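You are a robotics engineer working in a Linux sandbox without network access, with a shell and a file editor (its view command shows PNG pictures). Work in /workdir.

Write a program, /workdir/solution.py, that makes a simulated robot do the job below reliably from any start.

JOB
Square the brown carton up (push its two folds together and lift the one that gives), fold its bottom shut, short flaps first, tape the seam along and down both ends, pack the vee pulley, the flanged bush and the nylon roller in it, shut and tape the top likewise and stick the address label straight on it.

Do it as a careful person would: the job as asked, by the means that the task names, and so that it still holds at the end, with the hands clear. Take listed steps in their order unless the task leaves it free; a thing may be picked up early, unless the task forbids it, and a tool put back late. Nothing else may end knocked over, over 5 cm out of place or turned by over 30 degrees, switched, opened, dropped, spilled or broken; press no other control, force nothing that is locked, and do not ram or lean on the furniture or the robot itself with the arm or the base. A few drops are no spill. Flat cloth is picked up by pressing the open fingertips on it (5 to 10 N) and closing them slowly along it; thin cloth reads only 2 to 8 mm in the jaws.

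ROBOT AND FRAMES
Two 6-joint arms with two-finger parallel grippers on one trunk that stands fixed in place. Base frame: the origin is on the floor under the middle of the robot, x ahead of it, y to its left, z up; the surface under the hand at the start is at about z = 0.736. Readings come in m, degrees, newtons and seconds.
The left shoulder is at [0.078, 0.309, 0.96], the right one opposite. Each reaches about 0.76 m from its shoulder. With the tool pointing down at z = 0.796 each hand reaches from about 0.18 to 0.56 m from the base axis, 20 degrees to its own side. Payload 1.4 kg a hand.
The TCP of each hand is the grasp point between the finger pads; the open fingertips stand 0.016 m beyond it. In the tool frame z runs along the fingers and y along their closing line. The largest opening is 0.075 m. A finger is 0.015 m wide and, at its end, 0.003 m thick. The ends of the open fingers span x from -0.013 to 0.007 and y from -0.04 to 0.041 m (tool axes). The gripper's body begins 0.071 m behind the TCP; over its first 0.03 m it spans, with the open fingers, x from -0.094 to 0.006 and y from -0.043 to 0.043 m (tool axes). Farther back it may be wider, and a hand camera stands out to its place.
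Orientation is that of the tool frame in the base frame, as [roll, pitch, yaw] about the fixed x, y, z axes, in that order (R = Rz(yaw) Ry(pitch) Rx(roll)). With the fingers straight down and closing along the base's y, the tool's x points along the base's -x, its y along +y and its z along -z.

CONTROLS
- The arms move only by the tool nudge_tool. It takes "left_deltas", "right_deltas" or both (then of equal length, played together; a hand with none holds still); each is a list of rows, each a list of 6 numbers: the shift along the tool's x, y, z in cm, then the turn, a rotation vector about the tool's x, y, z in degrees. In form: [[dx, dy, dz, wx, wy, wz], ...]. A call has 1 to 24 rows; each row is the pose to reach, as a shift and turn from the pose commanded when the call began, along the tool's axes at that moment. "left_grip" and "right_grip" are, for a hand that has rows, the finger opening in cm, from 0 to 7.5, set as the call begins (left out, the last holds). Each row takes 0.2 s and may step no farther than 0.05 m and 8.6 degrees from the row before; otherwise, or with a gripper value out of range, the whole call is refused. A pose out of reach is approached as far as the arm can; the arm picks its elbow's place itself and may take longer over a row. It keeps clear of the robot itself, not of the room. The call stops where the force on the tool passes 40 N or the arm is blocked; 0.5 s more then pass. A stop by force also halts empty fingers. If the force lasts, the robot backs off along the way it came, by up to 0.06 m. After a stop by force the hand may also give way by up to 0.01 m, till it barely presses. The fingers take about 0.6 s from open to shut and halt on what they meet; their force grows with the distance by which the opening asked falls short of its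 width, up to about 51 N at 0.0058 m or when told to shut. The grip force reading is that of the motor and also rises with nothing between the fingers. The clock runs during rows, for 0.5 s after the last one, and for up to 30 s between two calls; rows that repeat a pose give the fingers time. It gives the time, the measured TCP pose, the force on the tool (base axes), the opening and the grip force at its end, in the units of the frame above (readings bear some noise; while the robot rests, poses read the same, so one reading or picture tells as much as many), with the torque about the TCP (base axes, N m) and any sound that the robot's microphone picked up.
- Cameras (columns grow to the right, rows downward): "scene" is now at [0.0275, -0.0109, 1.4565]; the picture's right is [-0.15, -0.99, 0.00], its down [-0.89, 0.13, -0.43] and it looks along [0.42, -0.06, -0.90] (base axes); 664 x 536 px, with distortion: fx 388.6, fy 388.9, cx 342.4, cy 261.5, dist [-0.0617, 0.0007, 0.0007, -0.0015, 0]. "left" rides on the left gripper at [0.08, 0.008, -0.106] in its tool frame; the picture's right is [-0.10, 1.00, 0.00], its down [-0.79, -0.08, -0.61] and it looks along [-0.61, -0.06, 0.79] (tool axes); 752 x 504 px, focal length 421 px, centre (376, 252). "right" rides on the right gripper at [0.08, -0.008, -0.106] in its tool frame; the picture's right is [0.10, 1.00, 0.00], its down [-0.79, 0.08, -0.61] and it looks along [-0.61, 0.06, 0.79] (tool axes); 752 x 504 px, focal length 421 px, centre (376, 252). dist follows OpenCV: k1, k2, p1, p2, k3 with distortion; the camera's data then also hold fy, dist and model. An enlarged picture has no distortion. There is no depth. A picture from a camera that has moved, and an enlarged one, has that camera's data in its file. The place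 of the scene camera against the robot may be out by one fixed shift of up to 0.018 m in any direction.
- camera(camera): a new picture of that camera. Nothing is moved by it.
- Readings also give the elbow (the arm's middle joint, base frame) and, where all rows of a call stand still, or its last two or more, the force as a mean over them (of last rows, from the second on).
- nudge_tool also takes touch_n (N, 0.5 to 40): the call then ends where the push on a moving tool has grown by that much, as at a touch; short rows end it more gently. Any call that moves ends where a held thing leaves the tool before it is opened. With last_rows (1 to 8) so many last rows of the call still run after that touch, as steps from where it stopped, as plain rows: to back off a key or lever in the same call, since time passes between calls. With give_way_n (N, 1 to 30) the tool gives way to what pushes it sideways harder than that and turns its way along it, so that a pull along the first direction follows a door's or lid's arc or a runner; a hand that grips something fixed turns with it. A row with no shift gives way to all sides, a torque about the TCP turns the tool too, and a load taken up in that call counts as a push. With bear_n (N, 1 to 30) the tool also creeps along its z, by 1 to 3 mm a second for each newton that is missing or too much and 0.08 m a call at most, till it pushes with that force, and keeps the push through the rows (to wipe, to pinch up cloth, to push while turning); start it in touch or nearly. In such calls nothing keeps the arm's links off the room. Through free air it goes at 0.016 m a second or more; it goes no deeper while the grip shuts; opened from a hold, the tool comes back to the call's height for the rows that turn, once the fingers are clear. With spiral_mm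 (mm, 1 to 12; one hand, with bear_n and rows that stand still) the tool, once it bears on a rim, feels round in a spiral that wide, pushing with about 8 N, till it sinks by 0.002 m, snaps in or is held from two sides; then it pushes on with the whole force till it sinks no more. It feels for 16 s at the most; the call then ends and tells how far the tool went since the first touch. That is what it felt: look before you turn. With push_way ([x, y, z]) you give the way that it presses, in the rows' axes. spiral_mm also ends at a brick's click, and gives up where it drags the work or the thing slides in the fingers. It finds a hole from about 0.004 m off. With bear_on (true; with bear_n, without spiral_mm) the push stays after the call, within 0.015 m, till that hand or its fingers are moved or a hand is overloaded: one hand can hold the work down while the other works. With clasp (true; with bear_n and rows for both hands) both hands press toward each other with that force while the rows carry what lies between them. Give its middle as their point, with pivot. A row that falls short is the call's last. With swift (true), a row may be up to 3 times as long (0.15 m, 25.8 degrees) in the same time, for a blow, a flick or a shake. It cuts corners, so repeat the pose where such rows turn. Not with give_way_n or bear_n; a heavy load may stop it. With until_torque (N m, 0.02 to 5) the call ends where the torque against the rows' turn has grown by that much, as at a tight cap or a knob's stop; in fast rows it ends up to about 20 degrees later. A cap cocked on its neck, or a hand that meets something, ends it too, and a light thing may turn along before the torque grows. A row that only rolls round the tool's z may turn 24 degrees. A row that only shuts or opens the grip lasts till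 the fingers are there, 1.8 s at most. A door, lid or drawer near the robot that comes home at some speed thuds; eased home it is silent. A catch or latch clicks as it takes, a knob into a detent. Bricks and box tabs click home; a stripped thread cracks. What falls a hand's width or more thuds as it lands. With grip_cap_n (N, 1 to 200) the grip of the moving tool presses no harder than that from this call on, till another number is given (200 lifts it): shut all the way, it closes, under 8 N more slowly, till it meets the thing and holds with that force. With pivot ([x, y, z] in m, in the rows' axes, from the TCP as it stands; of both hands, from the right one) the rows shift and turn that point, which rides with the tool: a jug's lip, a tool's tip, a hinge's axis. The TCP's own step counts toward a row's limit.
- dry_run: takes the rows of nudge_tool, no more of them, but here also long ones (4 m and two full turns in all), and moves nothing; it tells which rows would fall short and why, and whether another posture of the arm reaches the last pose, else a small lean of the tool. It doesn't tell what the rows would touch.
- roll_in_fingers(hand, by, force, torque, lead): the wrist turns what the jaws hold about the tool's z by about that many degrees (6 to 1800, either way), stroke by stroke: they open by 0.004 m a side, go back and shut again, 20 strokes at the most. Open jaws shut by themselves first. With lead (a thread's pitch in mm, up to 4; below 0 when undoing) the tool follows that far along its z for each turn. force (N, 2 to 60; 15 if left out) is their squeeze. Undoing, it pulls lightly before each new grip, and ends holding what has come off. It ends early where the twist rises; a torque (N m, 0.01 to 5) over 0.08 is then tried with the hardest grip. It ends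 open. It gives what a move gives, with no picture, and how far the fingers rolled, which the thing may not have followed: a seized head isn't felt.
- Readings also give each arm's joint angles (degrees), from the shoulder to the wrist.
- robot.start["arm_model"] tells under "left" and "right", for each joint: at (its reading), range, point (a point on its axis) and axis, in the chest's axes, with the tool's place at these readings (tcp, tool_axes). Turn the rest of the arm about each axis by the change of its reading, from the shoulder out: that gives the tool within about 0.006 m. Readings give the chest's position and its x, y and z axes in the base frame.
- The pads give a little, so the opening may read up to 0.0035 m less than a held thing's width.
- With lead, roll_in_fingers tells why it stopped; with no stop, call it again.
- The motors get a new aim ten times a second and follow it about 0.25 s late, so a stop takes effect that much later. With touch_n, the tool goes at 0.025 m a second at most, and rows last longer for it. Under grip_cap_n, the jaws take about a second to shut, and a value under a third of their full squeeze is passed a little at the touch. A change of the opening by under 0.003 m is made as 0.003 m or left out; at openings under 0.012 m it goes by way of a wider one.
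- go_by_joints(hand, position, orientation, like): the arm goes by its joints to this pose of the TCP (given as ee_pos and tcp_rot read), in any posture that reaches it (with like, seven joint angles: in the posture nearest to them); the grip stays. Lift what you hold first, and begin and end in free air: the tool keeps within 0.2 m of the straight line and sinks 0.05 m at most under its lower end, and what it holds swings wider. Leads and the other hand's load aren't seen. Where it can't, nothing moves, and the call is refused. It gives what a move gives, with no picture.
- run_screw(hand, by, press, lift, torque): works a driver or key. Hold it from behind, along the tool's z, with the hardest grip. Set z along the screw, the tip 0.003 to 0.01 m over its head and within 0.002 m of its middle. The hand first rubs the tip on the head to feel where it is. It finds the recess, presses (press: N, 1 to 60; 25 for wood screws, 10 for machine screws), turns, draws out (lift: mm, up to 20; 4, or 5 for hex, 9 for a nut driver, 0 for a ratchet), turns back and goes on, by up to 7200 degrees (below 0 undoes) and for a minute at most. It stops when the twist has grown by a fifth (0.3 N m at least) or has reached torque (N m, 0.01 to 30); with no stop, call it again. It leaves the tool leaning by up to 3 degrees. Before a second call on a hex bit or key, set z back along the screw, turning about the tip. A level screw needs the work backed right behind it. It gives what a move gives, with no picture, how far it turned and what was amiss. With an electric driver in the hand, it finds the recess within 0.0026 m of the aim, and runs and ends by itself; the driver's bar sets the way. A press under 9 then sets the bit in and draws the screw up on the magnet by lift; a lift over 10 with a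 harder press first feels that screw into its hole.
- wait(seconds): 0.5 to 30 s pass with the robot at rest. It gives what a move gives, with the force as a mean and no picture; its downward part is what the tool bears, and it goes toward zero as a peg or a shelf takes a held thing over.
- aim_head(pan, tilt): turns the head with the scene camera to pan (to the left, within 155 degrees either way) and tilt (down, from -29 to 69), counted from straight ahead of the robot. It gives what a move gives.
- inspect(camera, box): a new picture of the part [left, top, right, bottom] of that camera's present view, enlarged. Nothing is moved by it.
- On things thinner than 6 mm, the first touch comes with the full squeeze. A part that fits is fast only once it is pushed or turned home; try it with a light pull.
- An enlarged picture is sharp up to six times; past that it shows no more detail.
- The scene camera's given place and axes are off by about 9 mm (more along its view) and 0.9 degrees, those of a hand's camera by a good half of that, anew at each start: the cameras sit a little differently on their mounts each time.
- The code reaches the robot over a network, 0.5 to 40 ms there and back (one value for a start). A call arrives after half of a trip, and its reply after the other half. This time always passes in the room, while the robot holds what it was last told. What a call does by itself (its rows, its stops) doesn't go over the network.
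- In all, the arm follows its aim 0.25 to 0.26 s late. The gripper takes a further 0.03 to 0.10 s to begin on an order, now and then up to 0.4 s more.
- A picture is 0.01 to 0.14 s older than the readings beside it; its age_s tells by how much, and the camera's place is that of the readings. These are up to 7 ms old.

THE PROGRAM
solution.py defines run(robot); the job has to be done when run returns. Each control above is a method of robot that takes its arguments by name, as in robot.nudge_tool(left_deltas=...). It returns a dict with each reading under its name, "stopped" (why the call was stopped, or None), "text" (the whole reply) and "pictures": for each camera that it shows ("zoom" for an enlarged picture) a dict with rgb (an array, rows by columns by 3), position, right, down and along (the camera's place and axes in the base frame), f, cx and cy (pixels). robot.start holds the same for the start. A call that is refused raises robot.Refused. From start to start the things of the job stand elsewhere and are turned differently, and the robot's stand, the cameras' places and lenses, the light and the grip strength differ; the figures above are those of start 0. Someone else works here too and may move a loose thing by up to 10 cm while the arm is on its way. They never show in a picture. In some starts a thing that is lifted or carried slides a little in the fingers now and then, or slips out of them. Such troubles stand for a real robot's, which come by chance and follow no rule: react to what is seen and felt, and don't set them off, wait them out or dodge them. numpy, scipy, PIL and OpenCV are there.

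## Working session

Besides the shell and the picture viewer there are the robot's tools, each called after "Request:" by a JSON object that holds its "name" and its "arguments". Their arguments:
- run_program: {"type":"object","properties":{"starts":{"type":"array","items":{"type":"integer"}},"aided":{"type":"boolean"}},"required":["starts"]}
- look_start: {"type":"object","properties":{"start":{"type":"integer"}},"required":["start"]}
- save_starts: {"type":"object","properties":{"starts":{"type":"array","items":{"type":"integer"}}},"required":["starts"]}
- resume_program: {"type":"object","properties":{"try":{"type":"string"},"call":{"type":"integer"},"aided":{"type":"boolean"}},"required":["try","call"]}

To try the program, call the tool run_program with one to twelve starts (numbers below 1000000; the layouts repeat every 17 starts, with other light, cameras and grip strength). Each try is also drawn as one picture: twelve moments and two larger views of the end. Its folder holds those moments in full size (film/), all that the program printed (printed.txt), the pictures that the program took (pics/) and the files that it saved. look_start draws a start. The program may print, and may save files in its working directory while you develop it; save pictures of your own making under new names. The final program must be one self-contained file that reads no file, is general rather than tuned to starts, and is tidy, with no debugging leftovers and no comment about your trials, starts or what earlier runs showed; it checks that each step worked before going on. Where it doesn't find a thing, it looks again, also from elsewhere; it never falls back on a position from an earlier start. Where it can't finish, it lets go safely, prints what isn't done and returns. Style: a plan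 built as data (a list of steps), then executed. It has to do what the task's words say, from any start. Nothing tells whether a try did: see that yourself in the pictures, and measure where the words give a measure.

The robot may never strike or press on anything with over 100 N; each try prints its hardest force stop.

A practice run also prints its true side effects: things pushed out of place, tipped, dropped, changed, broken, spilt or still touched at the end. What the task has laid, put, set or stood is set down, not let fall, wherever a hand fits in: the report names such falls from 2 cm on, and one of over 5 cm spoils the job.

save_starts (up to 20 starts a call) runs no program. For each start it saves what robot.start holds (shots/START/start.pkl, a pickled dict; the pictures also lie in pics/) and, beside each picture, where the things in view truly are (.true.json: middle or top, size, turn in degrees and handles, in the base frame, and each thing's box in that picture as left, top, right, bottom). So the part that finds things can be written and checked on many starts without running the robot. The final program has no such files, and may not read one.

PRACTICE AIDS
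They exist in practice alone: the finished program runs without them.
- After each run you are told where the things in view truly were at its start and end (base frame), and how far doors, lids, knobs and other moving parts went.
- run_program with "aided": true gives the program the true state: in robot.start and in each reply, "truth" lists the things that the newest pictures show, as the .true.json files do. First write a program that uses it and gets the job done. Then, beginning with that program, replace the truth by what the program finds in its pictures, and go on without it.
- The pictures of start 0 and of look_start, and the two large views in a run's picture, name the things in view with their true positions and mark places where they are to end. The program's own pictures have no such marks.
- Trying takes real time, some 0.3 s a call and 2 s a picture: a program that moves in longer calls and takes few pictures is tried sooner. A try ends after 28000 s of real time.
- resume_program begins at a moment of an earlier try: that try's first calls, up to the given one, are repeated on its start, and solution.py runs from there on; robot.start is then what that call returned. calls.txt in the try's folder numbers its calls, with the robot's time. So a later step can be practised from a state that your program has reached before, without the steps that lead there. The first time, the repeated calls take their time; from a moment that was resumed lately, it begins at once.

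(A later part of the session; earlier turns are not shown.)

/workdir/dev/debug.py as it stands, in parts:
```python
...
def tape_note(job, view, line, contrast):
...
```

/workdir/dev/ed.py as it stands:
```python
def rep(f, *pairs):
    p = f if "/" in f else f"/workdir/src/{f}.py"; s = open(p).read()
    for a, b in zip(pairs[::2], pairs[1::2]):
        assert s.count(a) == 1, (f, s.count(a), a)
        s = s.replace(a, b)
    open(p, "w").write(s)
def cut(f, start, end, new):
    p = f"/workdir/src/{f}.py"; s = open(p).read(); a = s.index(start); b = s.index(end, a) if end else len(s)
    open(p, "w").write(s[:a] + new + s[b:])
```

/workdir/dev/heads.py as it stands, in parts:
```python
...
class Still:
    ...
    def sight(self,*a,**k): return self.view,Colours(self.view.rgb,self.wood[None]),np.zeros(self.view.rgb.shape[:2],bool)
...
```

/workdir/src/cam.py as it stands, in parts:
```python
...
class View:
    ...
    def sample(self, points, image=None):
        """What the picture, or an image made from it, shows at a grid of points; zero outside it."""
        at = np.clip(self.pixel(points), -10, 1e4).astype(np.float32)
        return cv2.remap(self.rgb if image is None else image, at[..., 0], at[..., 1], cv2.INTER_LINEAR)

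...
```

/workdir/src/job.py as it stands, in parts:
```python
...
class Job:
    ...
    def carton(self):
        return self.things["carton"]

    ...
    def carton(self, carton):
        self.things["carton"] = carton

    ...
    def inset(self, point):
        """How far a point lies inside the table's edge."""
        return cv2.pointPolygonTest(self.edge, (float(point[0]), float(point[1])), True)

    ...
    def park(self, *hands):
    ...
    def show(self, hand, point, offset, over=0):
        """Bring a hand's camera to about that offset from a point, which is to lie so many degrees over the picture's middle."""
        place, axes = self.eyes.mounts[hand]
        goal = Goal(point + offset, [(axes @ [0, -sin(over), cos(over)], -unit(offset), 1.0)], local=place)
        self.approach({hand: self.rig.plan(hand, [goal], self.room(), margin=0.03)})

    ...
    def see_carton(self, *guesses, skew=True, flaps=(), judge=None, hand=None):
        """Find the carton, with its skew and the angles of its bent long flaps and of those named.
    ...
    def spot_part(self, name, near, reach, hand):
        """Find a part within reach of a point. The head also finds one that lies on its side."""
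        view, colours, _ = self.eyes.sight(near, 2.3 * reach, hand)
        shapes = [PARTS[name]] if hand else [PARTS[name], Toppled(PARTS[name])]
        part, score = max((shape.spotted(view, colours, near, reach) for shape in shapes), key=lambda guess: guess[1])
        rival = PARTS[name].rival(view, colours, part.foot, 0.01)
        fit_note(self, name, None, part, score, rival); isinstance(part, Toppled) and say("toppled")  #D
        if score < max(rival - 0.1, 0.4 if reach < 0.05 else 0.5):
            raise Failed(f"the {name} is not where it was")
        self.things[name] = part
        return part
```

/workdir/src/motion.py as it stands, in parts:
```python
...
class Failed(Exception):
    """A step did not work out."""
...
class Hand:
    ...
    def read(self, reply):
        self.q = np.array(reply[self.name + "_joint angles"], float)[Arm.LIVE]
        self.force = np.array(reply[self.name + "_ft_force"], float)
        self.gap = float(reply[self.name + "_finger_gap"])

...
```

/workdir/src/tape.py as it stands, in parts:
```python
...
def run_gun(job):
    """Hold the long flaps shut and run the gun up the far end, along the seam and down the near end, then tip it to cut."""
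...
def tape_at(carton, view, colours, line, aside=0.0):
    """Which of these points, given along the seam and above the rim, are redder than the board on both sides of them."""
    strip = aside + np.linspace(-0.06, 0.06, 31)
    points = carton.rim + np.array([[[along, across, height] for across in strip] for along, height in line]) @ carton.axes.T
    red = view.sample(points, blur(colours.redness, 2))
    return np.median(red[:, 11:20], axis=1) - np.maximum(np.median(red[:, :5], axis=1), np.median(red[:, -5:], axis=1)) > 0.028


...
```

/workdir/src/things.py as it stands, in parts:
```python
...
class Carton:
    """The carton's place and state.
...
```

View /workdir/my/a.png

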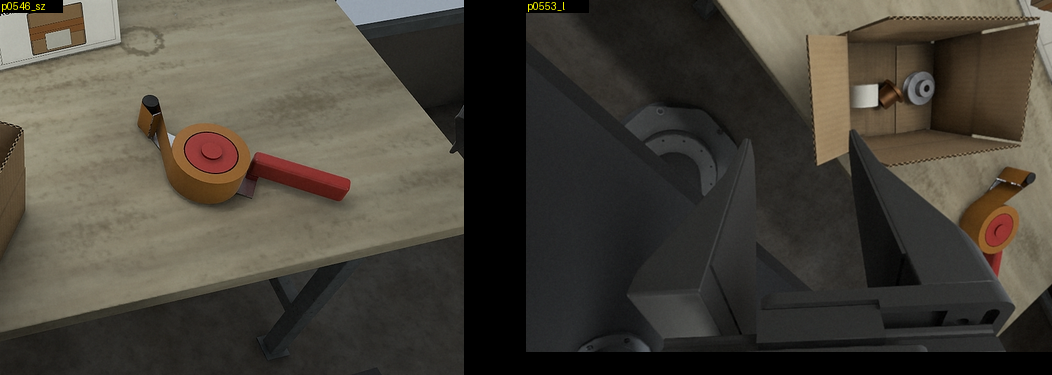

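```bash
cd /workdir && grep -n "def sight" -B32 -A22 src/eyes.py; grep -n "class Colours" -A45 src/*.py | cut -d- -f3- | head -70
```

```text
55-        for hand in rig.hands:
56-            (p, R), view = hand.arm.fk(hand.q), self.picture(hand.name)
57-            self.mounts[hand] = R.T @ (view.place - p), R.T @ view.axes
58-
59-    def picture(self, camera):
60-        return View(self.robot.camera(camera=camera)["pictures"][camera])
61-
62-    def aim(self, table):
63-        """Turn the head to the table and learn the colour of the wood."""
64-        self.rig.note(self.robot.aim_head(**self.HEAD))
65-        self.rig.wait(0.5)
66-        self.whole = self.picture("scene")
67-        self.wood[None] = np.median(tones(self.whole.sample(Chart(table, 0.003, (0.7, 0.35), (0.28, -0.75)).points)), axis=(0, 1))
68-
69-    def look(self, middle=None, size=None):
70-        """A picture from the head, of everything or of so many metres round a point."""
71-        if middle is None:
72-            view = self.picture("scene")
73-        else:
74-            whole, extent = self.corrected(self.whole), np.array(self.whole.rgb.shape[1::-1])
75-            half = extent / 2 * min(1, size * whole.K[0, 0] / ((middle - whole.place) @ whole.axes[:, 2]) / extent[0])
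76-            at = np.clip(whole.pixel(middle), half, extent - half)
77-            view = View(self.robot.inspect(camera="scene", box=[int(n) for n in np.r_[at - half, at + half]])["pictures"]["zoom"])
78-        return self.corrected(view)
79-
80-    def corrected(self, view):
81-        return view.posed(view.place + self.shift, self.swing @ view.axes)
82-
83-    def mounted(self, view, hand, q):
84-        (p, R), (place, axes) = hand.arm.fk(q), self.mounts[hand]
85-        return view.posed(p + R @ place, R @ axes)
86-
87:    def sight(self, middle=None, size=None, hand=None):
88-        """A picture from the head or from a hand, its colours, and where the arms may hide something."""
89-        self.rig.wait(0.5)
90-        view = self.mounted(self.picture(hand.name), hand, hand.q) if hand else self.look(middle, size)
91-        arms = [b for h in self.rig.hands for b in h.balls(room=0.005 if h is hand else 0.015)]
92-        return view, Colours(view.rgb, self.wood[hand]), view.behind(arms)
93-
94-    def fingertips(self, hand, views):
95-        """Where the hand's camera shows the two open fingertips: as the tops of what is dark in most pictures."""
96-        dark = np.median([tones(view.rgb)[..., 0] for view in views], axis=0) < self.wood[hand][0] - 0.55
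97-        dark, found = np.argwhere(grown(grown(dark, -1), 1))[:, ::-1], []
98-        for expected in views[0].posed(*self.mounts[hand]).pixel(self.FINGERTIPS):
99-            near = dark[np.linalg.norm(dark - expected, axis=1) < 55]
100-            if not len(near):
101-                raise Failed(f"the {hand.name} camera does not show its fingers")
102-            top = near[:, 1].min()
103-            found.append([near[near[:, 1] <= top + 2, 0].mean(), top])
104-        return np.array(found)
105-
106-    def weights(self, height, hand, q, view, pixels):
107-        """A matrix for the misses in a hand's picture, which plays down what a little play in the joints explains."""
108-        points = self.mounted(view, hand, q).at_height(pixels, height)
109-        play = np.array([(self.mounted(view, hand, q + 0.3 * joint).pixel(points) - pixels).ravel() / 3 for joint in np.eye(6)])
src/cam.py:118:class Colours:
    """What each pixel of a picture looks like, judged against the tones of the table's wood. Shade is taken to be bluer by `cast`."""

    def __init__(self, rgb, wood, cast=0.0):
        tone = tones(rgb) - wood
        self.light, red, yellow = (tone + np.clip(-tone[..., :1] / 0.4, 0, 1) * [0, cast, 1.5 * cast]).astype(np.float32).transpose(2, 0, 1)
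        self.redness, self.warmth = red, red + yellow
        self.wood = (np.abs(self.light) < 0.7) & (np.abs(red) < 0.05) & (yellow > -0.05) & (yellow < 0.09)
        self.grey = self.warmth < -0.09
        self.red = red - yellow > 0.3
        self.brown = (red > 0.075) & (self.warmth > 0.16) & ~self.red
        self.orange = (self.warmth > 0.42) & ~self.red
        self.white = self.grey & (self.light > 0.1)

    def bare(self):
        """Where the table is bare: the wood, with all that joins it without a sharp edge, as the light changes across the table."""
        slopes = [np.gradient(blur(tone, 1.5)) for tone in (self.light, 3 * self.warmth)]
        patch = cv2.connectedComponents((np.linalg.norm(slopes, axis=(0, 1)) < 0.05).astype(np.uint8))[1]
        area, wood = (np.bincount(patch.ravel(), mask.ravel()) for mask in (patch > 0, self.wood & (self.light > -0.4)))
        return grown(((area > 1000) & (wood > 0.1 * area))[patch], 3)
```

```bash
cd /workdir && sed -n 45,84p src/survey.py; grep -n "def sample" -A8 src/cam.py; python - <<'EOF'
exec(open('/workdir/dev/ed.py').read())
rep("job", '''        view, colours, _ = self.eyes.sight(near, 2.3 * reach, hand)
''', '''        view, colours, arms = self.eyes.sight(near, 2.3 * reach, hand)
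''', '''        if score < max(rival - 0.1, 0.4 if reach < 0.05 else 0.5):
''', '''        doubtful = score < 0.5 or self.inset(part.foot) < -0.01 or hand and view.sample(part.foot[None, None], arms.astype(np.uint8)).any()
        if score < max(rival - 0.1, 0.4) or doubtful and reach > 0.05:
''')
EOF
python dev/build.py 118_43:17 UNTIL=18
```

```text
    above = np.zeros(chart.points.shape, np.uint8)
    for y in (0.1, -0.55, -0.2):
        view = eyes.look(np.array([0.5, y, job.table]), 0.65)
        inside = view.sample(chart.points, np.ones(view.rgb.shape[:2], np.float32)) > 0.999
        above[inside] = view.sample(chart.points)[inside]
    shots = {hand: [] for hand in rig.hands}
    for hand in rig.hands:
        for posture in VIEWPOINTS[hand.name]:
            rig.travel({hand: np.array(posture, float)}, job.room(sunk=-0.09), {hand: OPEN})
            rig.wait(0.5)
            shots[hand].append((hand.q, eyes.picture(hand.name)))
        rig.travel({hand: job.PARKED[hand.name]}, job.room(sunk=-0.09))
    job.table = eyes.calibrate(chart, above, shots)


@also_from_the_hands
def spot_flat_carton(job, hand=None):
    """A first guess at the flat carton, from the largest brown patch on the table."""
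    view, colours, _ = job.eyes.sight(hand=hand)
    chart = Chart(job.table + 0.008, 0.003, (0.85, 0.15), (0.3, -0.8))
    patches = chart.patches(grown(grown(view.sample(chart.points, (colours.brown & ~colours.orange).astype(np.uint8)), -3), 5))
    if not patches:
        raise Failed("the carton is not to be seen")
    middle, yaw, _, _ = oblong(patches[0])
    u = heading(wrap(yaw + 90, 180) - 90)
    return Carton(middle, frame(cross(u, UP), u), Carton.FLAT)


def find_things(job):
    find_furniture(job)
    job.see_carton(spot_flat_carton(job), skew=False)
    for _ in ("in the whole picture", "enlarged"):
        job.see_gun()
        job.see_label()
    for name in PARTS:
        job.see_part(name)
    job.gun_home = job.things["gun"]
    choose_places(job)


39:    def sample(self, points, image=None):
40-        """What the picture, or an image made from it, shows at a grid of points; zero outside it."""
41-        at = np.clip(self.pixel(points), -10, 1e4).astype(np.float32)
42-        return cv2.remap(self.rgb if image is None else image, at[..., 0], at[..., 1], cv2.INTER_LINEAR)
43-
44-    def outline(self, hulls):
45-        """A mask of what these convex bodies cover."""
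46-        mask = np.zeros(self.rgb.shape[:2], np.uint8)
47-        for hull in hulls:
resume 118_start43 call 521
```

```bash
cd /workdir && python - <<'EOF'
exec(open('/workdir/dev/ed.py').read())
rep("job", '''        doubtful = score < 0.5 or self.inset(part.foot) < -0.01 or hand and view.sample(part.foot[None, None], arms.astype(np.uint8)).any()
        if score < max(rival - 0.1, 0.4) or doubtful and reach > 0.05:
''', '''        unlikely = self.inset(part.foot) < -0.01 or hand and view.sample(part.foot[None, None], arms.astype(np.uint8)).any()
        if score < max(rival - 0.1, 0.4 if reach < 0.05 else 0.7 if unlikely else 0.5):
''')
EOF
python dev/build.py 118_43:17 UNTIL=18
```

```text
resume 118_start43 call 521
```

Request:
{"name": "resume_program", "arguments": {"try": "118_start43", "call": 521, "aided": true}}

```text
start 43: the program ran to its end; ended at 1109 s after 87 calls; force stops 0; side effects: none; picture: runs/119_start43/film.png
truly, at the start (base frame, m): brown carton middle [0.456, -0.157, 0.737], turned -87.0 degrees; vee pulley middle [0.459, 0.02, 0.749], turned -88.0 degrees; brown carton inside top [0.414, -0.159, 0.814], turned -87.0 degrees; flanged bush middle [0.425, 0.202, 0.75], turned 24.0 degrees; nylon roller middle [0.511, 0.093, 0.751], turned -66.0 degrees; address label middle [0.669, 0.163, 0.81], turned -121.0 degrees; brown carton left bottom flap middle [0.372, -0.131, 0.744], turned to 0.0 degrees (shut 90.0, open 0.0); brown carton front bottom flap middle [0.37, -0.162, 0.737], turned to 0.0 degrees (shut 90.0, open 0.0); brown carton left wall middle [0.454, -0.127, 0.744], turned to 2.0 degrees (shut 90.0, open 0.0); brown carton back bottom flap middle [0.378, -0.311, 0.746], turned to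 0.0 degrees (shut 90.0, open 0.0); brown carton back wall middle [0.465, -0.306, 0.746], turned to 178.0 degrees (shut 90.0, open 0.0); brown carton left top flap middle [0.536, -0.122, 0.744], turned to 0.0 degrees (shut 90.0, open 0.0); brown carton front top flap middle [0.542, -0.152, 0.737], turned to 0.0 degrees (shut 90.0, open 0.0); label feeder middle [0.697, 0.146, 0.773], turned -121.0 degrees; brown carton back top flap middle [0.551, -0.301, 0.746], turned to 0.0 degrees (shut 90.0, open 0.0); top nut middle [0.504, 0.527, 0.742], turned 89.0 degrees
truly, at the end (base frame, m): brown carton middle [0.432, -0.098, 0.785], turned 143.0 degrees; vee pulley middle [0.531, -0.077, 0.757], turned -89.0 degrees; brown carton inside top [0.479, -0.037, 0.743], turned 143.0 degrees; flanged bush middle [0.473, -0.043, 0.759], turned -113.0 degrees; nylon roller middle [0.437, -0.011, 0.765], turned -36.0 degrees; red tape gun middle [0.493, -0.463, 0.764], turned 52.0 degrees; brown carton right top flap middle [0.364, 0.048, 0.848], turned to -60.3 degrees (shut 90.0, open 0.0)
truly, parts that move: brown carton left bottom flap turns from 90 (shut) to 0 (open) degrees: 0 at the start, 0 to 90 on the way, 90 at the end; brown carton front bottom flap turns from 90 (shut) to 0 (open) degrees: 0 at the start, 0 to 90.3 on the way, 90.3 at the end; brown carton left wall turns from 90 (shut) to 0 (open) degrees: 2 at the start, 2 to 87.5 on the way, 87.5 at the end; brown carton back bottom flap turns from 90 (shut) to 0 (open) degrees: 0 at the start, 0 to 90.3 on the way, 90.3 at the end; brown carton back wall turns from 90 (shut) to 0 (open) degrees: 178 at the start, 92.5 to 178 on the way, 92.5 at the end; brown carton left top flap turns from 90 (shut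) to 0 (open) degrees: 0 at the start, -0.3 to 0 on the way, -0.3 at the end; brown carton front top flap turns from 90 (shut) to 0 (open) degrees: 0 at the start, 0 to 1.1 on the way, 1.1 at the end; brown carton back top flap turns from 90 (shut) to 0 (open) degrees: 0 at the start, 0 to 0.1 on the way, 0.1 at the end
```

```bash
cd /workdir && cut -c1-110 runs/119_start43/say.txt | head -50; python dev/build.py 100_43:11 UNTIL=12 SHEEN=1
```

```text
521 == 17 pack the nylon roller t=981
523 see carton a=0.99 s=0.98 [ 0.468 -0.035  0.788] az=-36 nz=0 th=90 [  0   0   0 -61]
525 see nylon roller a=0.59 s=0.22 [0.498 0.318 0.738] 0 err [-6  3] -0.0
525 toppled
530 gap 0.0322
534 nylon roller [0.437, -0.011, 0.765] tilt 92 [-46  -5 -20]
535 nylon roller [0.437, -0.011, 0.765] tilt 90 [-46  -5 -20]
540 see carton a=0.99 s=0.98 [ 0.468 -0.034  0.788] az=-36 nz=0 th=90 [  0   0   0 -61] err [-8  0  2] 1.6 th 
542 see nylon roller a=0.71 s=0.94 [ 0.52  -0.075  0.745] 0 err [ 83 -64] 0.0
544 see nylon roller a=0.77 s=0.95 [ 0.525 -0.075  0.738] 0 err [ 88 -64] 0.0
546 see nylon roller a=0.39 s=0.31 [ 0.298 -0.461  0.738] 0 err [-139 -450] 0.0
546 toppled
549 see nylon roller a=0.63 s=0.96 [ 0.519 -0.072  0.745] 0 err [ 82 -61] 0.0
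551 see nylon roller a=0.64 s=0.96 [ 0.524 -0.076  0.738] 0 err [ 87 -65] 0.0
553 see nylon roller a=0.45 s=0.34 [ 0.394 -0.656  0.738] 0 err [ -43 -645] 0.0
559 see nylon roller a=0.69 s=0.98 [ 0.524 -0.072  0.745] 0 err [ 87 -61] 0.0
561 see nylon roller a=0.71 s=0.97 [ 0.525 -0.076  0.738] 0 err [ 88 -65] 0.0
563 see nylon roller a=0.35 s=0.25 [ 0.243 -0.279  0.738] 0 err [-194 -268] 0.0
570 see nylon roller a=0.46 s=0.84 [ 0.524 -0.074  0.745] 0 err [ 87 -63] 0.0
572 see nylon roller a=0.47 s=0.84 [ 0.528 -0.077  0.738] 0 err [ 91 -66] 0.0
574 see nylon roller a=0.24 s=0.27 [ 0.321 -0.183  0.738] 0 err [-116 -172] 0.0
580 see nylon roller a=0.18 s=0.19 [ 0.599 -0.119  0.745] 0 err [ 162 -108] 0.0
582 see nylon roller a=0.26 s=0.22 [ 0.598 -0.216  0.738] 0 err [ 161 -205] 0.0
584 see nylon roller a=0.28 s=0.30 [ 0.171 -0.304  0.738] 0 err [-266 -293] 0.0
589 see nylon roller a=0.00 s=0.00 [0.603 0.161 0.745] 0 err [166 172] 0.0
591 see nylon roller a=0.06 s=0.36 [ 0.306 -0.26   0.738] 0 err [-131 -249] 0.0
593 see nylon roller a=0.30 s=0.28 [ 0.27  -0.358  0.738] 0 err [-167 -347] 0.0
599 see nylon roller a=0.24 s=0.24 [ 0.264 -0.134  0.745] 0 err [-173 -123] 0.0
601 see nylon roller a=0.42 s=0.35 [0.674 0.224 0.738] 0 err [237 235] 0.0
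603 see nylon roller a=0.27 s=0.25 [ 0.223 -0.203  0.738] 0 err [-214 -192] 0.0
606 == 18 fold the top's short flaps t=1107
resume 100_start43 call 284
```

Request:
{"name": "resume_program", "arguments": {"try": "100_start43", "call": 284, "aided": true}}

```text
start 43: the program ran to its end; ended at 689 s after 72 calls; force stops 0; side effects: none; picture: runs/120_start43/film.png
truly, at the start (base frame, m): brown carton middle [0.456, -0.157, 0.737], turned -87.0 degrees; vee pulley middle [0.459, 0.02, 0.749], turned -88.0 degrees; brown carton inside top [0.414, -0.159, 0.814], turned -87.0 degrees; flanged bush middle [0.425, 0.202, 0.75], turned 24.0 degrees; nylon roller middle [0.511, 0.093, 0.751], turned -66.0 degrees; address label middle [0.669, 0.163, 0.81], turned -121.0 degrees; brown carton left bottom flap middle [0.372, -0.131, 0.744], turned to 0.0 degrees (shut 90.0, open 0.0); brown carton front bottom flap middle [0.37, -0.162, 0.737], turned to 0.0 degrees (shut 90.0, open 0.0); brown carton left wall middle [0.454, -0.127, 0.744], turned to 2.0 degrees (shut 90.0, open 0.0); brown carton back bottom flap middle [0.378, -0.311, 0.746], turned to 0.0 degrees (shut 90.0, open 0.0); brown carton back wall middle [0.465, -0.306, 0.746], turned to 178.0 degrees (shut 90.0, open 0.0); brown carton left top flap middle [0.536, -0.122, 0.744], turned to 0.0 degrees (shut 90.0, open 0.0); brown carton front top flap middle [0.542, -0.152, 0.737], turned to 0.0 degrees (shut 90.0, open 0.0); label feeder middle [0.697, 0.146, 0.773], turned -121.0 degrees; brown carton back top flap middle [0.551, -0.301, 0.746], turned to 0.0 degrees (shut 90.0, open 0.0); top nut middle [0.504, 0.527, 0.742], turned 89.0 degrees
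truly, at the end (base frame, m): brown carton middle [0.432, -0.117, 0.859], turned -30.0 degrees; brown carton inside top [0.471, -0.051, 0.901], turned -30.0 degrees; flanged bush middle [0.425, 0.202, 0.75], turned 24.0 degrees; address label middle [0.669, 0.163, 0.81], turned -121.0 degrees; red tape gun middle [0.493, -0.461, 0.764], turned 52.0 degrees
truly, parts that move: brown carton left bottom flap turns from 90 (shut) to 0 (open) degrees: 0 at the start, -4.2 to 158.9 on the way, 96.3 at the end; brown carton front bottom flap turns from 90 (shut) to 0 (open) degrees: 0 at the start, -0.3 to 90.5 on the way, 90.4 at the end; brown carton left wall turns from 90 (shut) to 0 (open) degrees: 2 at the start, 2 to 135 on the way, 87.5 at the end; brown carton back bottom flap turns from 90 (shut) to 0 (open) degrees: 0 at the start, -18.7 to 90.4 on the way, 90.4 at the end; brown carton back wall turns from 90 (shut) to 0 (open) degrees: 178 at the start, 45 to 178 on the way, 92.5 at the end; brown carton left top flap turns from 90 (shut) to 0 (open) degrees: 0 at the start, -0.8 to 0 on the way, -0.8 at the end; brown carton front top flap turns from 90 (shut) to 0 (open) degrees: 0 at the start, -0.5 to 4.9 on the way, 1.3 at the end; brown carton back top flap turns from 90 (shut) to 0 (open) degrees: 0 at the start, -1.7 to 2.4 on the way, -0.1 at the end
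```

```bash
cd /workdir && cut -c1-130 runs/120_start43/say.txt | tail -22; grep -n "def tape_seam" -B42 -A50 src/tape.py
```

```text
314 ! nudge_tool stopped=None {'heard': 'rip, rip, rip'}
314 gun far end gap 21.8 roller [36 -5 11] true [30 -2 13] F [3. 2. 3.] [ 0.468 -0.055  0.859] az=-34 nz=0 th=88 [90 93 90 96]
319 drift seen [29 -4 11] FK [35 -6 10] true [30 -2 13] [0.86 0.74 0.93]
320 ! nudge_tool stopped=None {'heard': 'rip, rip, rip, rip'}
321 ! nudge_tool stopped=None {'heard': 'rip, rip, rip'}
322 gun seam gap 21.8 roller [-130   -2  -20] true [-139   -1  -24] F [ 1. -0. -4.] [ 0.468 -0.055  0.859] az=-33 nz=0 th=88 [90 9
324 drift seen [-135   -2  -21] FK [-130   -2  -21] true [-139   -1  -24] [0.93 0.69 0.96]
325 ! nudge_tool stopped=None {'heard': 'rip, rip'}
325 gun near end gap 21.8 roller [-106   -3  -52] true [-121    4  -56] F [-5.  0. -2.] [ 0.472 -0.054  0.859] az=-31 nz=0 th=88 [
326 gun cut gap 21.8 roller [-104   -2  -55] true [-121    5  -58] F [-4.  0. -6.] [ 0.473 -0.054  0.859] az=-30 nz=0 th=88 [90 93
327 ! nudge_tool stopped=None {'heard': 'snap'}
327 gun cut gap 21.8 roller [-105   -2  -54] true [-121    6  -58] F [-5.  0. -7.] [ 0.473 -0.054  0.859] az=-30 nz=0 th=88 [90 93
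329 lift off [[-0.11, -0.52, -0.85], [-0.2, -0.52, -0.83]]
329 lifted [ 0.474 -0.052  0.859] az=-30 nz=0 th=88 [90 93 90 96] gaps 0 22 lag [4 1 6] [ 0  4 44]
336 gun laid gap 21.8 roller [ 302 -193 -142] true [ 275 -332 -281] F [-2. -1.  1.] [ 0.474 -0.052  0.859] az=-30 nz=0 th=88 [90 9
342 see carton a=0.99 s=0.98 [ 0.466 -0.05   0.861] az=-30 nz=0 th=86 [90 90 90 90]
345 tape [0 0 0 0 1 1 1 1 1 1 1]
347 from the left hand False
349 tape [1 1 1 1 1 1 1 1 1 1 1]
349 plan right in show: miss 1 depth -27 off 23
352 tape [1 1 1]
354 == 12 tip the carton on its end t=687
168-    job.approach({right: way})
169-    gun_note(job, "ready", TO_TAPE)  #D
170-    if hub_shown(held_gun(right), *job.eyes.sight(hand=right)[:2]) < 0.7:
171-        raise Failed("the gun has slipped in the fingers")
172-
173-    def roll(*stages):
174-        rig.follow({right: [right.arm.beside(way[stage], steer) for stage in stages],
175-                    left: [left.pushing(held, -0.6 * goals[stage].force * [1, 1, 0]) for stage in stages]}, step=0.008, swing=3)
176-        gun_note(job, names[stages[-1]], TO_TAPE)  #D
177-
178-    held, rig.heard = left.aim, ""
179-    for name in ("far end", "seam", "near end"):
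180-        if name == "seam":
181-            move_over(rig, left, corner)
182-            held = left.aim
183-        steer -= roller_drift(job) * carton.w
184-        roll(*stages[name])
185-    for stage in stages["cut"]:
186-        if not rig.heard.endswith("snap"):
187-            roll(stage)
188-    rig.follow({right: rig.shifted(right, -0.02 * carton.u, 0.02 * UP - 0.025 * carton.u), left: [held]}, step=0.015)
189-    lift_off(job)
190-    rig.follow({right: rig.shifted(right, 0.09 * UP - 0.01 * carton.u)}, step=0.015)
191-    lay_gun(job, ready_place(job), TO_TAPE)
192-    job.park()
193-
194-
195-def tape_at(carton, view, colours, line, aside=0.0):
196-    """Which of these points, given along the seam and above the rim, are redder than the board on both sides of them."""
197-    strip = aside + np.linspace(-0.06, 0.06, 31)
198-    points = carton.rim + np.array([[[along, across, height] for across in strip] for along, height in line]) @ carton.axes.T
199-    red = view.sample(points, blur(colours.redness, 2))
200-    return np.median(red[:, 11:20], axis=1) - np.maximum(np.median(red[:, :5], axis=1), np.median(red[:, -5:], axis=1)) > 0.028
201-
202-
203-def taped(job, line, hand=None):
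204-    """Whether the head or a hand, whose aim is less sure, sees tape all along that line."""
205-    view, colours, _ = job.eyes.sight(job.carton.rim, 0.4, hand)
206-    tape_note(job, view, line, tape_at(job.carton, view, colours, line).astype(int))  #D
207-    return any(tape_at(job.carton, view, colours, line, aside).all() for aside in ((0, -0.016, 0.016) if hand else (0,)))
208-
209-
210:def tape_seam(job):
211-    def from_close_by(hand, line, end, offset):
212-        job.show(hand, carton.centre + end * Carton.LONG / 2 * carton.u, carton.axes @ offset)
213-        seen = taped(job, line, hand)
214-        job.park()
215-        return seen
216-
217-    run_gun(job)
218-    carton, (left, right) = job.see_carton(), job.rig.hands
219-    near, far = ([(end * (Carton.LONG / 2 + Carton.BOARD), -depth) for depth in (0.016, 0.031, 0.046)] for end in (-1, 1))
220-    near += [(along, 0) for along in np.linspace(-0.09, 0.09, 8)]
221-    if globals().get("SHEEN"): say("from the left hand", from_close_by(left, near, -1, [-0.16, 0, 0.24]))  #D
222-    whole = taped(job, near) or from_close_by(left, near, -1, [-0.16, 0, 0.24])
223-    if not (whole and from_close_by(right, far, 1, [0.1, -0.1, 0.1])):
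224-        raise Failed("the tape does not run all the way")
```

```bash
cd /workdir && ls runs/120_start43 | tail -14; python dev/tile.py 120 2 0.8 f 345 349
```

```text
p0345_l.json
p0345_l.png
p0349_sz.json
p0349_sz.png
p0352_r.json
p0352_r.png
p0355_s.json
p0355_s.png
pics
printed.txt
say.txt
solution.py
states.pkl
tape0352.png
/workdir/runs/120_start43 2 (1202, 428)
```

View /workdir/my/a.png

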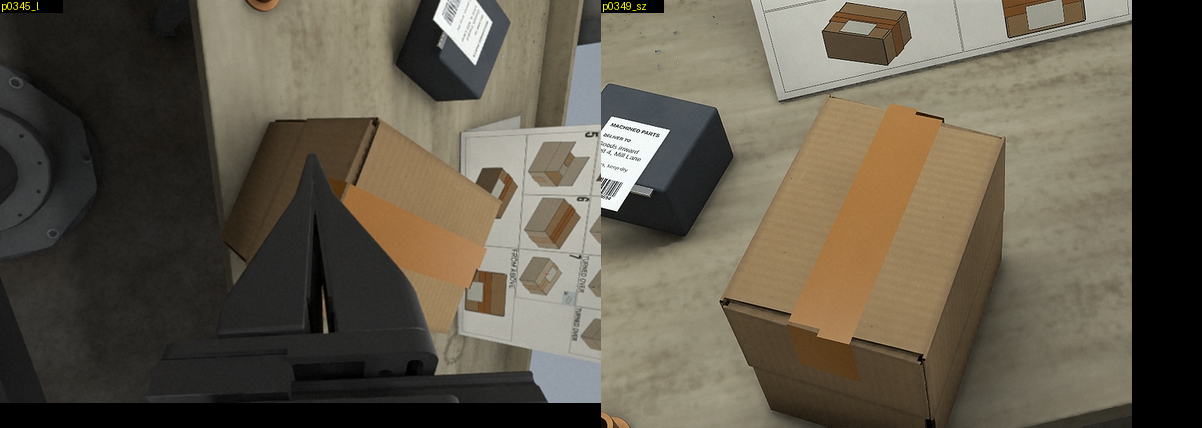

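```bash
cd /workdir && grep -n "taped(" src/*.py dev/dbg*.py 2>/dev/null; python - <<'EOF'
exec(open('/workdir/dev/ed.py').read())
cut("tape", "def taped(job, line, hand=None):", None, '''def tape_seen(job, line, hand=None):
    """At which points of that line the head or a hand, whose aim is less sure, sees tape."""
    view, colours, _ = job.eyes.sight(job.carton.rim, 0.4, hand)
    tape_note(job, view, line, tape_at(job.carton, view, colours, line).astype(int))  #D
    return max((tape_at(job.carton, view, colours, line, aside) for aside in ((0, -0.016, 0.016) if hand else (0,))), key=np.sum)


def tape_seam(job):
    def from_close_by(hand, line, end, offset, over):
        job.show(hand, carton.centre + end * Carton.LONG / 2 * carton.u, carton.axes @ offset, over)
        seen = tape_seen(job, line, hand)
        job.park()
        return seen

    run_gun(job)
    carton, (left, right) = job.see_carton(), job.rig.hands
    near, far = ([(end * (Carton.LONG / 2 + Carton.BOARD), -depth) for depth in (0.016, 0.031, 0.046)] for end in (-1, 1))
    near += [(along, 0) for along in np.linspace(-0.09, 0.09, 8)]
    taped = tape_seen(job, near)
    if globals().get("SHEEN"): taped[:] = False  #D
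    if not taped.all():
        taped |= from_close_by(left, near, -1, [-0.16, 0, 0.24], 20)
    if not (taped.all() and from_close_by(right, far, 1, [0.1, -0.1, 0.1], 0).all()):
        raise Failed("the tape does not run all the way")
''')
EOF
python dev/build.py 100_43:21 UNTIL=22 SHEEN=1; python dev/build.py 100_43:11 UNTIL=12 SHEEN=1
```

```text
src/tape.py:203:def taped(job, line, hand=None):
src/tape.py:213:        seen = taped(job, line, hand)
src/tape.py:222:    whole = taped(job, near) or from_close_by(left, near, -1, [-0.16, 0, 0.24])
resume 100_start43 call 518
resume 100_start43 call 284
```

Request:
{"name": "resume_program", "arguments": {"try": "100_start43", "call": 284, "aided": true}}

```text
start 43: the program ran to its end; ended at 829 s after 148 calls; force stops 0; side effects: none; picture: runs/121_start43/film.png
truly, at the start (base frame, m): brown carton middle [0.456, -0.157, 0.737], turned -87.0 degrees; vee pulley middle [0.459, 0.02, 0.749], turned -88.0 degrees; brown carton inside top [0.414, -0.159, 0.814], turned -87.0 degrees; flanged bush middle [0.425, 0.202, 0.75], turned 24.0 degrees; nylon roller middle [0.511, 0.093, 0.751], turned -66.0 degrees; address label middle [0.669, 0.163, 0.81], turned -121.0 degrees; brown carton left bottom flap middle [0.372, -0.131, 0.744], turned to 0.0 degrees (shut 90.0, open 0.0); brown carton front bottom flap middle [0.37, -0.162, 0.737], turned to 0.0 degrees (shut 90.0, open 0.0); brown carton left wall middle [0.454, -0.127, 0.744], turned to 2.0 degrees (shut 90.0, open 0.0); brown carton back bottom flap middle [0.378, -0.311, 0.746], turned to 0.0 degrees (shut 90.0, open 0.0); brown carton back wall middle [0.465, -0.306, 0.746], turned to 178.0 degrees (shut 90.0, open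 0.0); brown carton left top flap middle [0.536, -0.122, 0.744], turned to 0.0 degrees (shut 90.0, open 0.0); brown carton front top flap middle [0.542, -0.152, 0.737], turned to 0.0 degrees (shut 90.0, open 0.0); label feeder middle [0.697, 0.146, 0.773], turned -121.0 degrees; brown carton back top flap middle [0.551, -0.301, 0.746], turned to 0.0 degrees (shut 90.0, open 0.0); top nut middle [0.504, 0.527, 0.742], turned 89.0 degrees
truly, at the end (base frame, m): brown carton middle [0.435, -0.109, 0.859], turned -34.0 degrees; brown carton inside top [0.478, -0.046, 0.901], turned -34.0 degrees; flanged bush middle [0.425, 0.202, 0.75], turned 24.0 degrees; address label middle [0.669, 0.163, 0.81], turned -121.0 degrees; red tape gun middle [0.493, -0.463, 0.764], turned 52.0 degrees
truly, parts that move: brown carton left bottom flap turns from 90 (shut) to 0 (open) degrees: 0 at the start, 0 to 96.5 on the way, 96.2 at the end; brown carton front bottom flap turns from 90 (shut) to 0 (open) degrees: 0 at the start, 0 to 90.5 on the way, 90.4 at the end; brown carton left wall turns from 90 (shut) to 0 (open) degrees: 2 at the start, 2 to 87.6 on the way, 87.6 at the end; brown carton back bottom flap turns from 90 (shut) to 0 (open) degrees: 0 at the start, 0 to 90.4 on the way, 90.4 at the end; brown carton back wall turns from 90 (shut) to 0 (open) degrees: 178 at the start, 92.4 to 178 on the way, 92.4 at the end; brown carton left top flap turns from 90 (shut) to 0 (open) degrees: 0 at the start, -0.8 to 0 on the way, -0.8 at the end; brown carton front top flap turns from 90 (shut) to 0 (open) degrees: 0 at the start, -1 to 3.2 on the way, 1.2 at the end; brown carton back top flap turns from 90 (shut) to 0 (open) degrees: 0 at the start, -1.6 to 2.9 on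 the way, -1.3 at the end
Attempt 1 to tape the bottom did not work: the tape does not run all the way.
```

```bash
cd /workdir && grep -E "tape \[|FAIL|in show" runs/121_start43/say.txt
```

```text
344 tape [1 1 1 1 1 1 1 1 1 1 1]
347 tape [1 1 1 1 1 0 0 0 0 0 0]
350 FAILED the tape does not run all the way <- tape_seam
420 tape [1 1 1 1 1 1 1 1 1 1 1]
423 tape [1 1 1 1 1 1 1 1 1 1 1]
425 plan right in show: miss 1 depth -27 off 21
428 tape [1 1 1]
```

```bash
cd /workdir && python dev/build.py final && cp solution.py final_v4.py && grep -nE "truth|pickle|#D|#F|say\(|_note|globals" solution.py; awk 'length>140' solution.py | wc -l; wc -l solution.py; python -m pyflakes solution.py 2>&1 | head; python -c "import ast;ast.parse(open('solution.py').read())"
```

```text
0
2446 solution.py
python3.13: No module named pyflakes
```

Request:
{"name": "run_program", "arguments": {"starts": [2002,2004,2008,2012,2013,2014,2015,2016,2017,2018,2019,2020]}}

```text
start 2002: the program ran to its end; ended at 1408 s after 715 calls; force stops 0; side effects: none; picture: runs/122_start2002/film.png
truly, at the start (base frame, m): brown carton middle [0.385, -0.176, 0.736], turned -78.0 degrees; vee pulley middle [0.522, 0.014, 0.748], turned -162.0 degrees; brown carton inside top [0.344, -0.185, 0.813], turned -78.0 degrees; flanged bush middle [0.355, 0.097, 0.749], turned 72.0 degrees; nylon roller middle [0.602, 0.048, 0.75], turned -131.0 degrees; address label middle [0.466, 0.186, 0.81], turned -70.0 degrees; die spring middle [0.45, 0.508, 0.759], turned -86.0 degrees; top nut middle [0.343, 0.54, 0.741], turned 94.0 degrees; brown carton left bottom flap middle [0.298, -0.164, 0.743], turned to 0.0 degrees (shut 90.0, open 0.0); brown carton front bottom flap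 middle [0.301, -0.194, 0.736], turned to 0.0 degrees (shut 90.0, open 0.0); brown carton left wall middle [0.379, -0.146, 0.743], turned to 2.0 degrees (shut 90.0, open 0.0); backing plate middle [0.432, 0.627, 0.744], turned -89.0 degrees; headed punch middle [0.535, 0.579, 0.772], turned -86.0 degrees; punch block middle [0.533, 0.604, 0.748], turned -86.0 degrees; brown carton left top flap middle [0.459, -0.129, 0.743], turned to 0.0 degrees (shut 90.0, open 0.0); strip guide middle [0.306, 0.693, 0.74], turned -80.0 degrees
truly, at the end (base frame, m): brown carton middle [0.399, -0.138, 0.784], turned 136.0 degrees; nylon roller middle [0.415, -0.053, 0.758], turned -88.0 degrees; address label middle [0.474, -0.056, 0.835], turned -134.0 degrees; die spring middle [0.45, 0.508, 0.759], turned -86.0 degrees; top nut middle [0.343, 0.54, 0.741], turned 94.0 degrees; headed punch middle [0.535, 0.579, 0.772], turned -86.0 degrees; backing plate middle [0.432, 0.627, 0.744], turned -89.0 degrees; label feeder middle [0.497, 0.197, 0.772], turned -70.0 degrees; headed punch middle [0.532, 0.629, 0.772], turned -86.0 degrees; punch block middle [0.533, 0.604, 0.748], turned -86.0 degrees; red tape gun middle [0.514, -0.578, 0.763], turned 17.0 degrees
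truly, parts that move: brown carton left bottom flap turns from 90 (shut) to 0 (open) degrees: 0 at the start, -4.6 to 158.9 on the way, 89.7 at the end; brown carton front bottom flap turns from 90 (shut) to 0 (open) degrees: 0 at the start, -0.8 to 90.5 on the way, 90 at the end; brown carton left wall turns from 90 (shut) to 0 (open) degrees: 2 at the start, 2 to 135 on the way, 87.5 at the end; brown carton left top flap turns from 90 (shut) to 0 (open) degrees: 0 at the start, -1.4 to 142.8 on the way, 90 at the end; brown carton back bottom flap turns from 90 (shut) to 0 (open) degrees: 0 at the start, -16.6 to 90.5 on the way, 90 at the end; brown carton back wall turns from 90 (shut) to 0 (open) degrees: 178 at the start, 45 to 178 on the way, 92.5 at the end; brown carton back top flap turns from 90 (shut) to 0 (open) degrees: 0 at the start, -0.4 to 90.3 on the way, 90.3 at the end; brown carton front top flap turns from 90 (shut) to 0 (open) degrees: 0 at the start, -0.9 to 90.3 on the way, 90.2 at the end
Attempt 1 to tape the bottom did not work: the gun has slipped in the fingers.
The carton is packed, taped and labelled.

start 2004: the program ran to its end; ended at 1359 s after 676 calls; force stops 0; side effects: none; picture: runs/122_start2004/film.png
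truly, at the start (base frame, m): brown carton middle [0.494, -0.17, 0.732], turned -57.0 degrees; vee pulley middle [0.344, -0.015, 0.744], turned 47.0 degrees; brown carton inside top [0.459, -0.193, 0.808], turned -57.0 degrees; flanged bush middle [0.392, 0.083, 0.745], turned 37.0 degrees; nylon roller middle [0.347, 0.16, 0.746], turned 145.0 degrees; address label middle [0.556, 0.063, 0.805], turned -102.0 degrees; brown carton left bottom flap middle [0.409, -0.189, 0.738], turned to 0.0 degrees (shut 90.0, open 0.0); brown carton front bottom flap middle [0.422, -0.217, 0.732], turned to 0.0 degrees (shut 90.0, open 0.0); brown carton left wall middle [0.478, -0.145, 0.738], turned to 2.0 degrees (shut 90.0, open 0.0); brown carton back bottom flap middle [0.504, -0.343, 0.741], turned to 0.0 degrees (shut 90.0, open 0.0); brown carton left top flap middle [0.547, -0.1, 0.738], turned to 0.0 degrees (shut 90.0, open 0.0); label feeder middle [0.588, 0.056, 0.767], turned -102.0 degrees; brown carton back wall middle [0.576, -0.296, 0.741], turned to 178.0 degrees (shut 90.0, open 0.0); brown carton front top flap middle [0.567, -0.123, 0.732], turned to 0.0 degrees (shut 90.0, open 0.0); brown carton back top flap middle [0.648, -0.249, 0.741], turned to 0.0 degrees (shut 90.0, open 0.0); die spring middle [0.485, 0.448, 0.755], turned -87.0 degrees
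truly, at the end (base frame, m): brown carton middle [0.362, -0.171, 0.78], turned 133.0 degrees; nylon roller middle [0.381, -0.088, 0.753], turned 125.0 degrees; address label middle [0.443, -0.095, 0.83], turned -137.0 degrees; top nut middle [0.378, 0.483, 0.737], turned 93.0 degrees; die spring middle [0.485, 0.448, 0.755], turned -87.0 degrees; backing plate middle [0.47, 0.567, 0.74], turned -90.0 degrees; headed punch middle [0.572, 0.517, 0.767], turned -87.0 degrees; strip guide middle [0.347, 0.637, 0.735], turned -81.0 degrees; headed punch middle [0.57, 0.567, 0.767], turned -87.0 degrees; punch block middle [0.571, 0.542, 0.744], turned -87.0 degrees; red tape gun middle [0.532, -0.599, 0.759], turned 26.0 degrees; brown carton front top flap middle [0.39, -0.145, 0.828], turned to 90.2 degrees (shut 90.0, open 0.0)
truly, parts that move: brown carton left bottom flap turns from 90 (shut) to 0 (open) degrees: 0 at the start, -4.2 to 159.1 on the way, 89.7 at the end; brown carton front bottom flap turns from 90 (shut) to 0 (open) degrees: 0 at the start, -0.1 to 90.5 on the way, 90 at the end; brown carton left wall turns from 90 (shut) to 0 (open) degrees: 2 at the start, 2 to 135 on the way, 87.6 at the end; brown carton back bottom flap turns from 90 (shut) to 0 (open) degrees: 0 at the start, -18.8 to 90.5 on the way, 90 at the end; brown carton left top flap turns from 90 (shut) to 0 (open) degrees: 0 at the start, -1.1 to 139.8 on the way, 89.9 at the end; brown carton back wall turns from 90 (shut) to 0 (open) degrees: 178 at the start, 45 to 178 on the way, 92.4 at the end; brown carton front top flap turns from 90 (shut) to 0 (open) degrees: 0 at the start, -1 to 90.3 on the way, 90.2 at the end; brown carton back top flap turns from 90 (shut) to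 0 (open) degrees: 0 at the start, -1.4 to 89.8 on the way, 89.8 at the end
The carton is packed, taped and labelled.

start 2008: the program ran to its end; ended at 1354 s after 672 calls; force stops 0; side effects: none; picture: runs/122_start2008/film.png
truly, at the start (base frame, m): brown carton middle [0.432, -0.128, 0.738], turned -128.0 degrees; vee pulley middle [0.494, 0.066, 0.75], turned 146.0 degrees; brown carton inside top [0.399, -0.102, 0.814], turned -128.0 degrees; flanged bush middle [0.532, 0.156, 0.751], turned 103.0 degrees; nylon roller middle [0.389, 0.07, 0.752], turned -55.0 degrees; address label middle [0.642, 0.051, 0.811], turned -98.0 degrees; brown carton back bottom flap middle [0.272, -0.192, 0.747], turned to 0.0 degrees (shut 90.0, open 0.0); brown carton front bottom flap middle [0.364, -0.074, 0.738], turned to 0.0 degrees (shut 90.0, open 0.0); brown carton left bottom flap middle [0.386, -0.053, 0.744], turned to 0.0 degrees (shut 90.0, open 0.0); brown carton back wall middle [0.339, -0.245, 0.747], turned to 178.0 degrees (shut 90.0, open 0.0); brown carton left wall middle [0.451, -0.104, 0.744], turned to 2.0 degrees (shut 90.0, open 0.0); brown carton back top flap middle [0.407, -0.299, 0.747], turned to 0.0 degrees (shut 90.0, open 0.0); brown carton front top flap middle [0.5, -0.181, 0.738], turned to 0.0 degrees (shut 90.0, open 0.0); brown carton left top flap middle [0.516, -0.155, 0.744], turned to 0.0 degrees (shut 90.0, open 0.0); label feeder middle [0.675, 0.046, 0.773], turned -98.0 degrees; die spring middle [0.546, 0.507, 0.761], turned -96.0 degrees
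truly, at the end (base frame, m): brown carton middle [0.397, -0.177, 0.786], turned 138.0 degrees; nylon roller middle [0.409, -0.091, 0.759], turned -100.0 degrees; address label middle [0.468, -0.093, 0.836], turned -133.0 degrees; red tape gun middle [0.4, -0.517, 0.765], turned 10.0 degrees; top nut middle [0.446, 0.558, 0.743], turned 84.0 degrees; die spring middle [0.546, 0.507, 0.761], turned -96.0 degrees; backing plate middle [0.549, 0.628, 0.746], turned -99.0 degrees; headed punch middle [0.643, 0.562, 0.773], turned -96.0 degrees; strip guide middle [0.438, 0.715, 0.741], turned -90.0 degrees
truly, parts that move: brown carton back bottom flap turns from 90 (shut) to 0 (open) degrees: 0 at the start, -22.2 to 90.5 on the way, 90 at the end; brown carton front bottom flap turns from 90 (shut) to 0 (open) degrees: 0 at the start, -0.6 to 90.5 on the way, 90 at the end; brown carton left bottom flap turns from 90 (shut) to 0 (open) degrees: 0 at the start, -6.1 to 157.3 on the way, 89.7 at the end; brown carton back wall turns from 90 (shut) to 0 (open) degrees: 178 at the start, 45 to 178 on the way, 92.4 at the end; brown carton left wall turns from 90 (shut) to 0 (open) degrees: 2 at the start, 2 to 135 on the way, 87.6 at the end; brown carton back top flap turns from 90 (shut) to 0 (open) degrees: 0 at the start, -0.3 to 90 on the way, 89.9 at the end; brown carton front top flap turns from 90 (shut) to 0 (open) degrees: 0 at the start, -1.9 to 90.3 on the way, 90.2 at the end; brown carton left top flap turns from 90 (shut) to 0 (open) degrees: 0 at the start, -1.4 to 139.8 on the way, 89.9 at the end
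The carton is packed, taped and labelled.

start 2012: the program ran to its end; ended at 1384 s after 682 calls; force stops 0; side effects: none; picture: runs/122_start2012/film.png
truly, at the start (base frame, m): brown carton middle [0.444, -0.187, 0.736], turned -96.0 degrees; vee pulley middle [0.332, 0.139, 0.749], turned -128.0 degrees; brown carton inside top [0.403, -0.182, 0.813], turned -96.0 degrees; flanged bush middle [0.434, 0.184, 0.75], turned 146.0 degrees; nylon roller middle [0.451, 0.069, 0.751], turned -34.0 degrees; address label middle [0.555, 0.074, 0.81], turned -75.0 degrees; brown carton left bottom flap middle [0.366, -0.148, 0.743], turned to 0.0 degrees (shut 90.0, open 0.0); brown carton front bottom flap middle [0.359, -0.178, 0.736], turned to 0.0 degrees (shut 90.0, open 0.0); brown carton left wall middle [0.448, -0.157, 0.743], turned to 2.0 degrees (shut 90.0, open 0.0); brown carton back bottom flap middle [0.343, -0.327, 0.745], turned to 0.0 degrees (shut 90.0, open 0.0); brown carton back wall middle [0.429, -0.336, 0.745], turned to 178.0 degrees (shut 90.0, open 0.0); brown carton left top flap middle [0.53, -0.165, 0.743], turned to 0.0 degrees (shut 90.0, open 0.0); brown carton front top flap middle [0.53, -0.196, 0.736], turned to 0.0 degrees (shut 90.0, open 0.0); brown carton back top flap middle [0.515, -0.345, 0.745], turned to 0.0 degrees (shut 90.0, open 0.0); label feeder middle [0.587, 0.083, 0.772], turned -75.0 degrees
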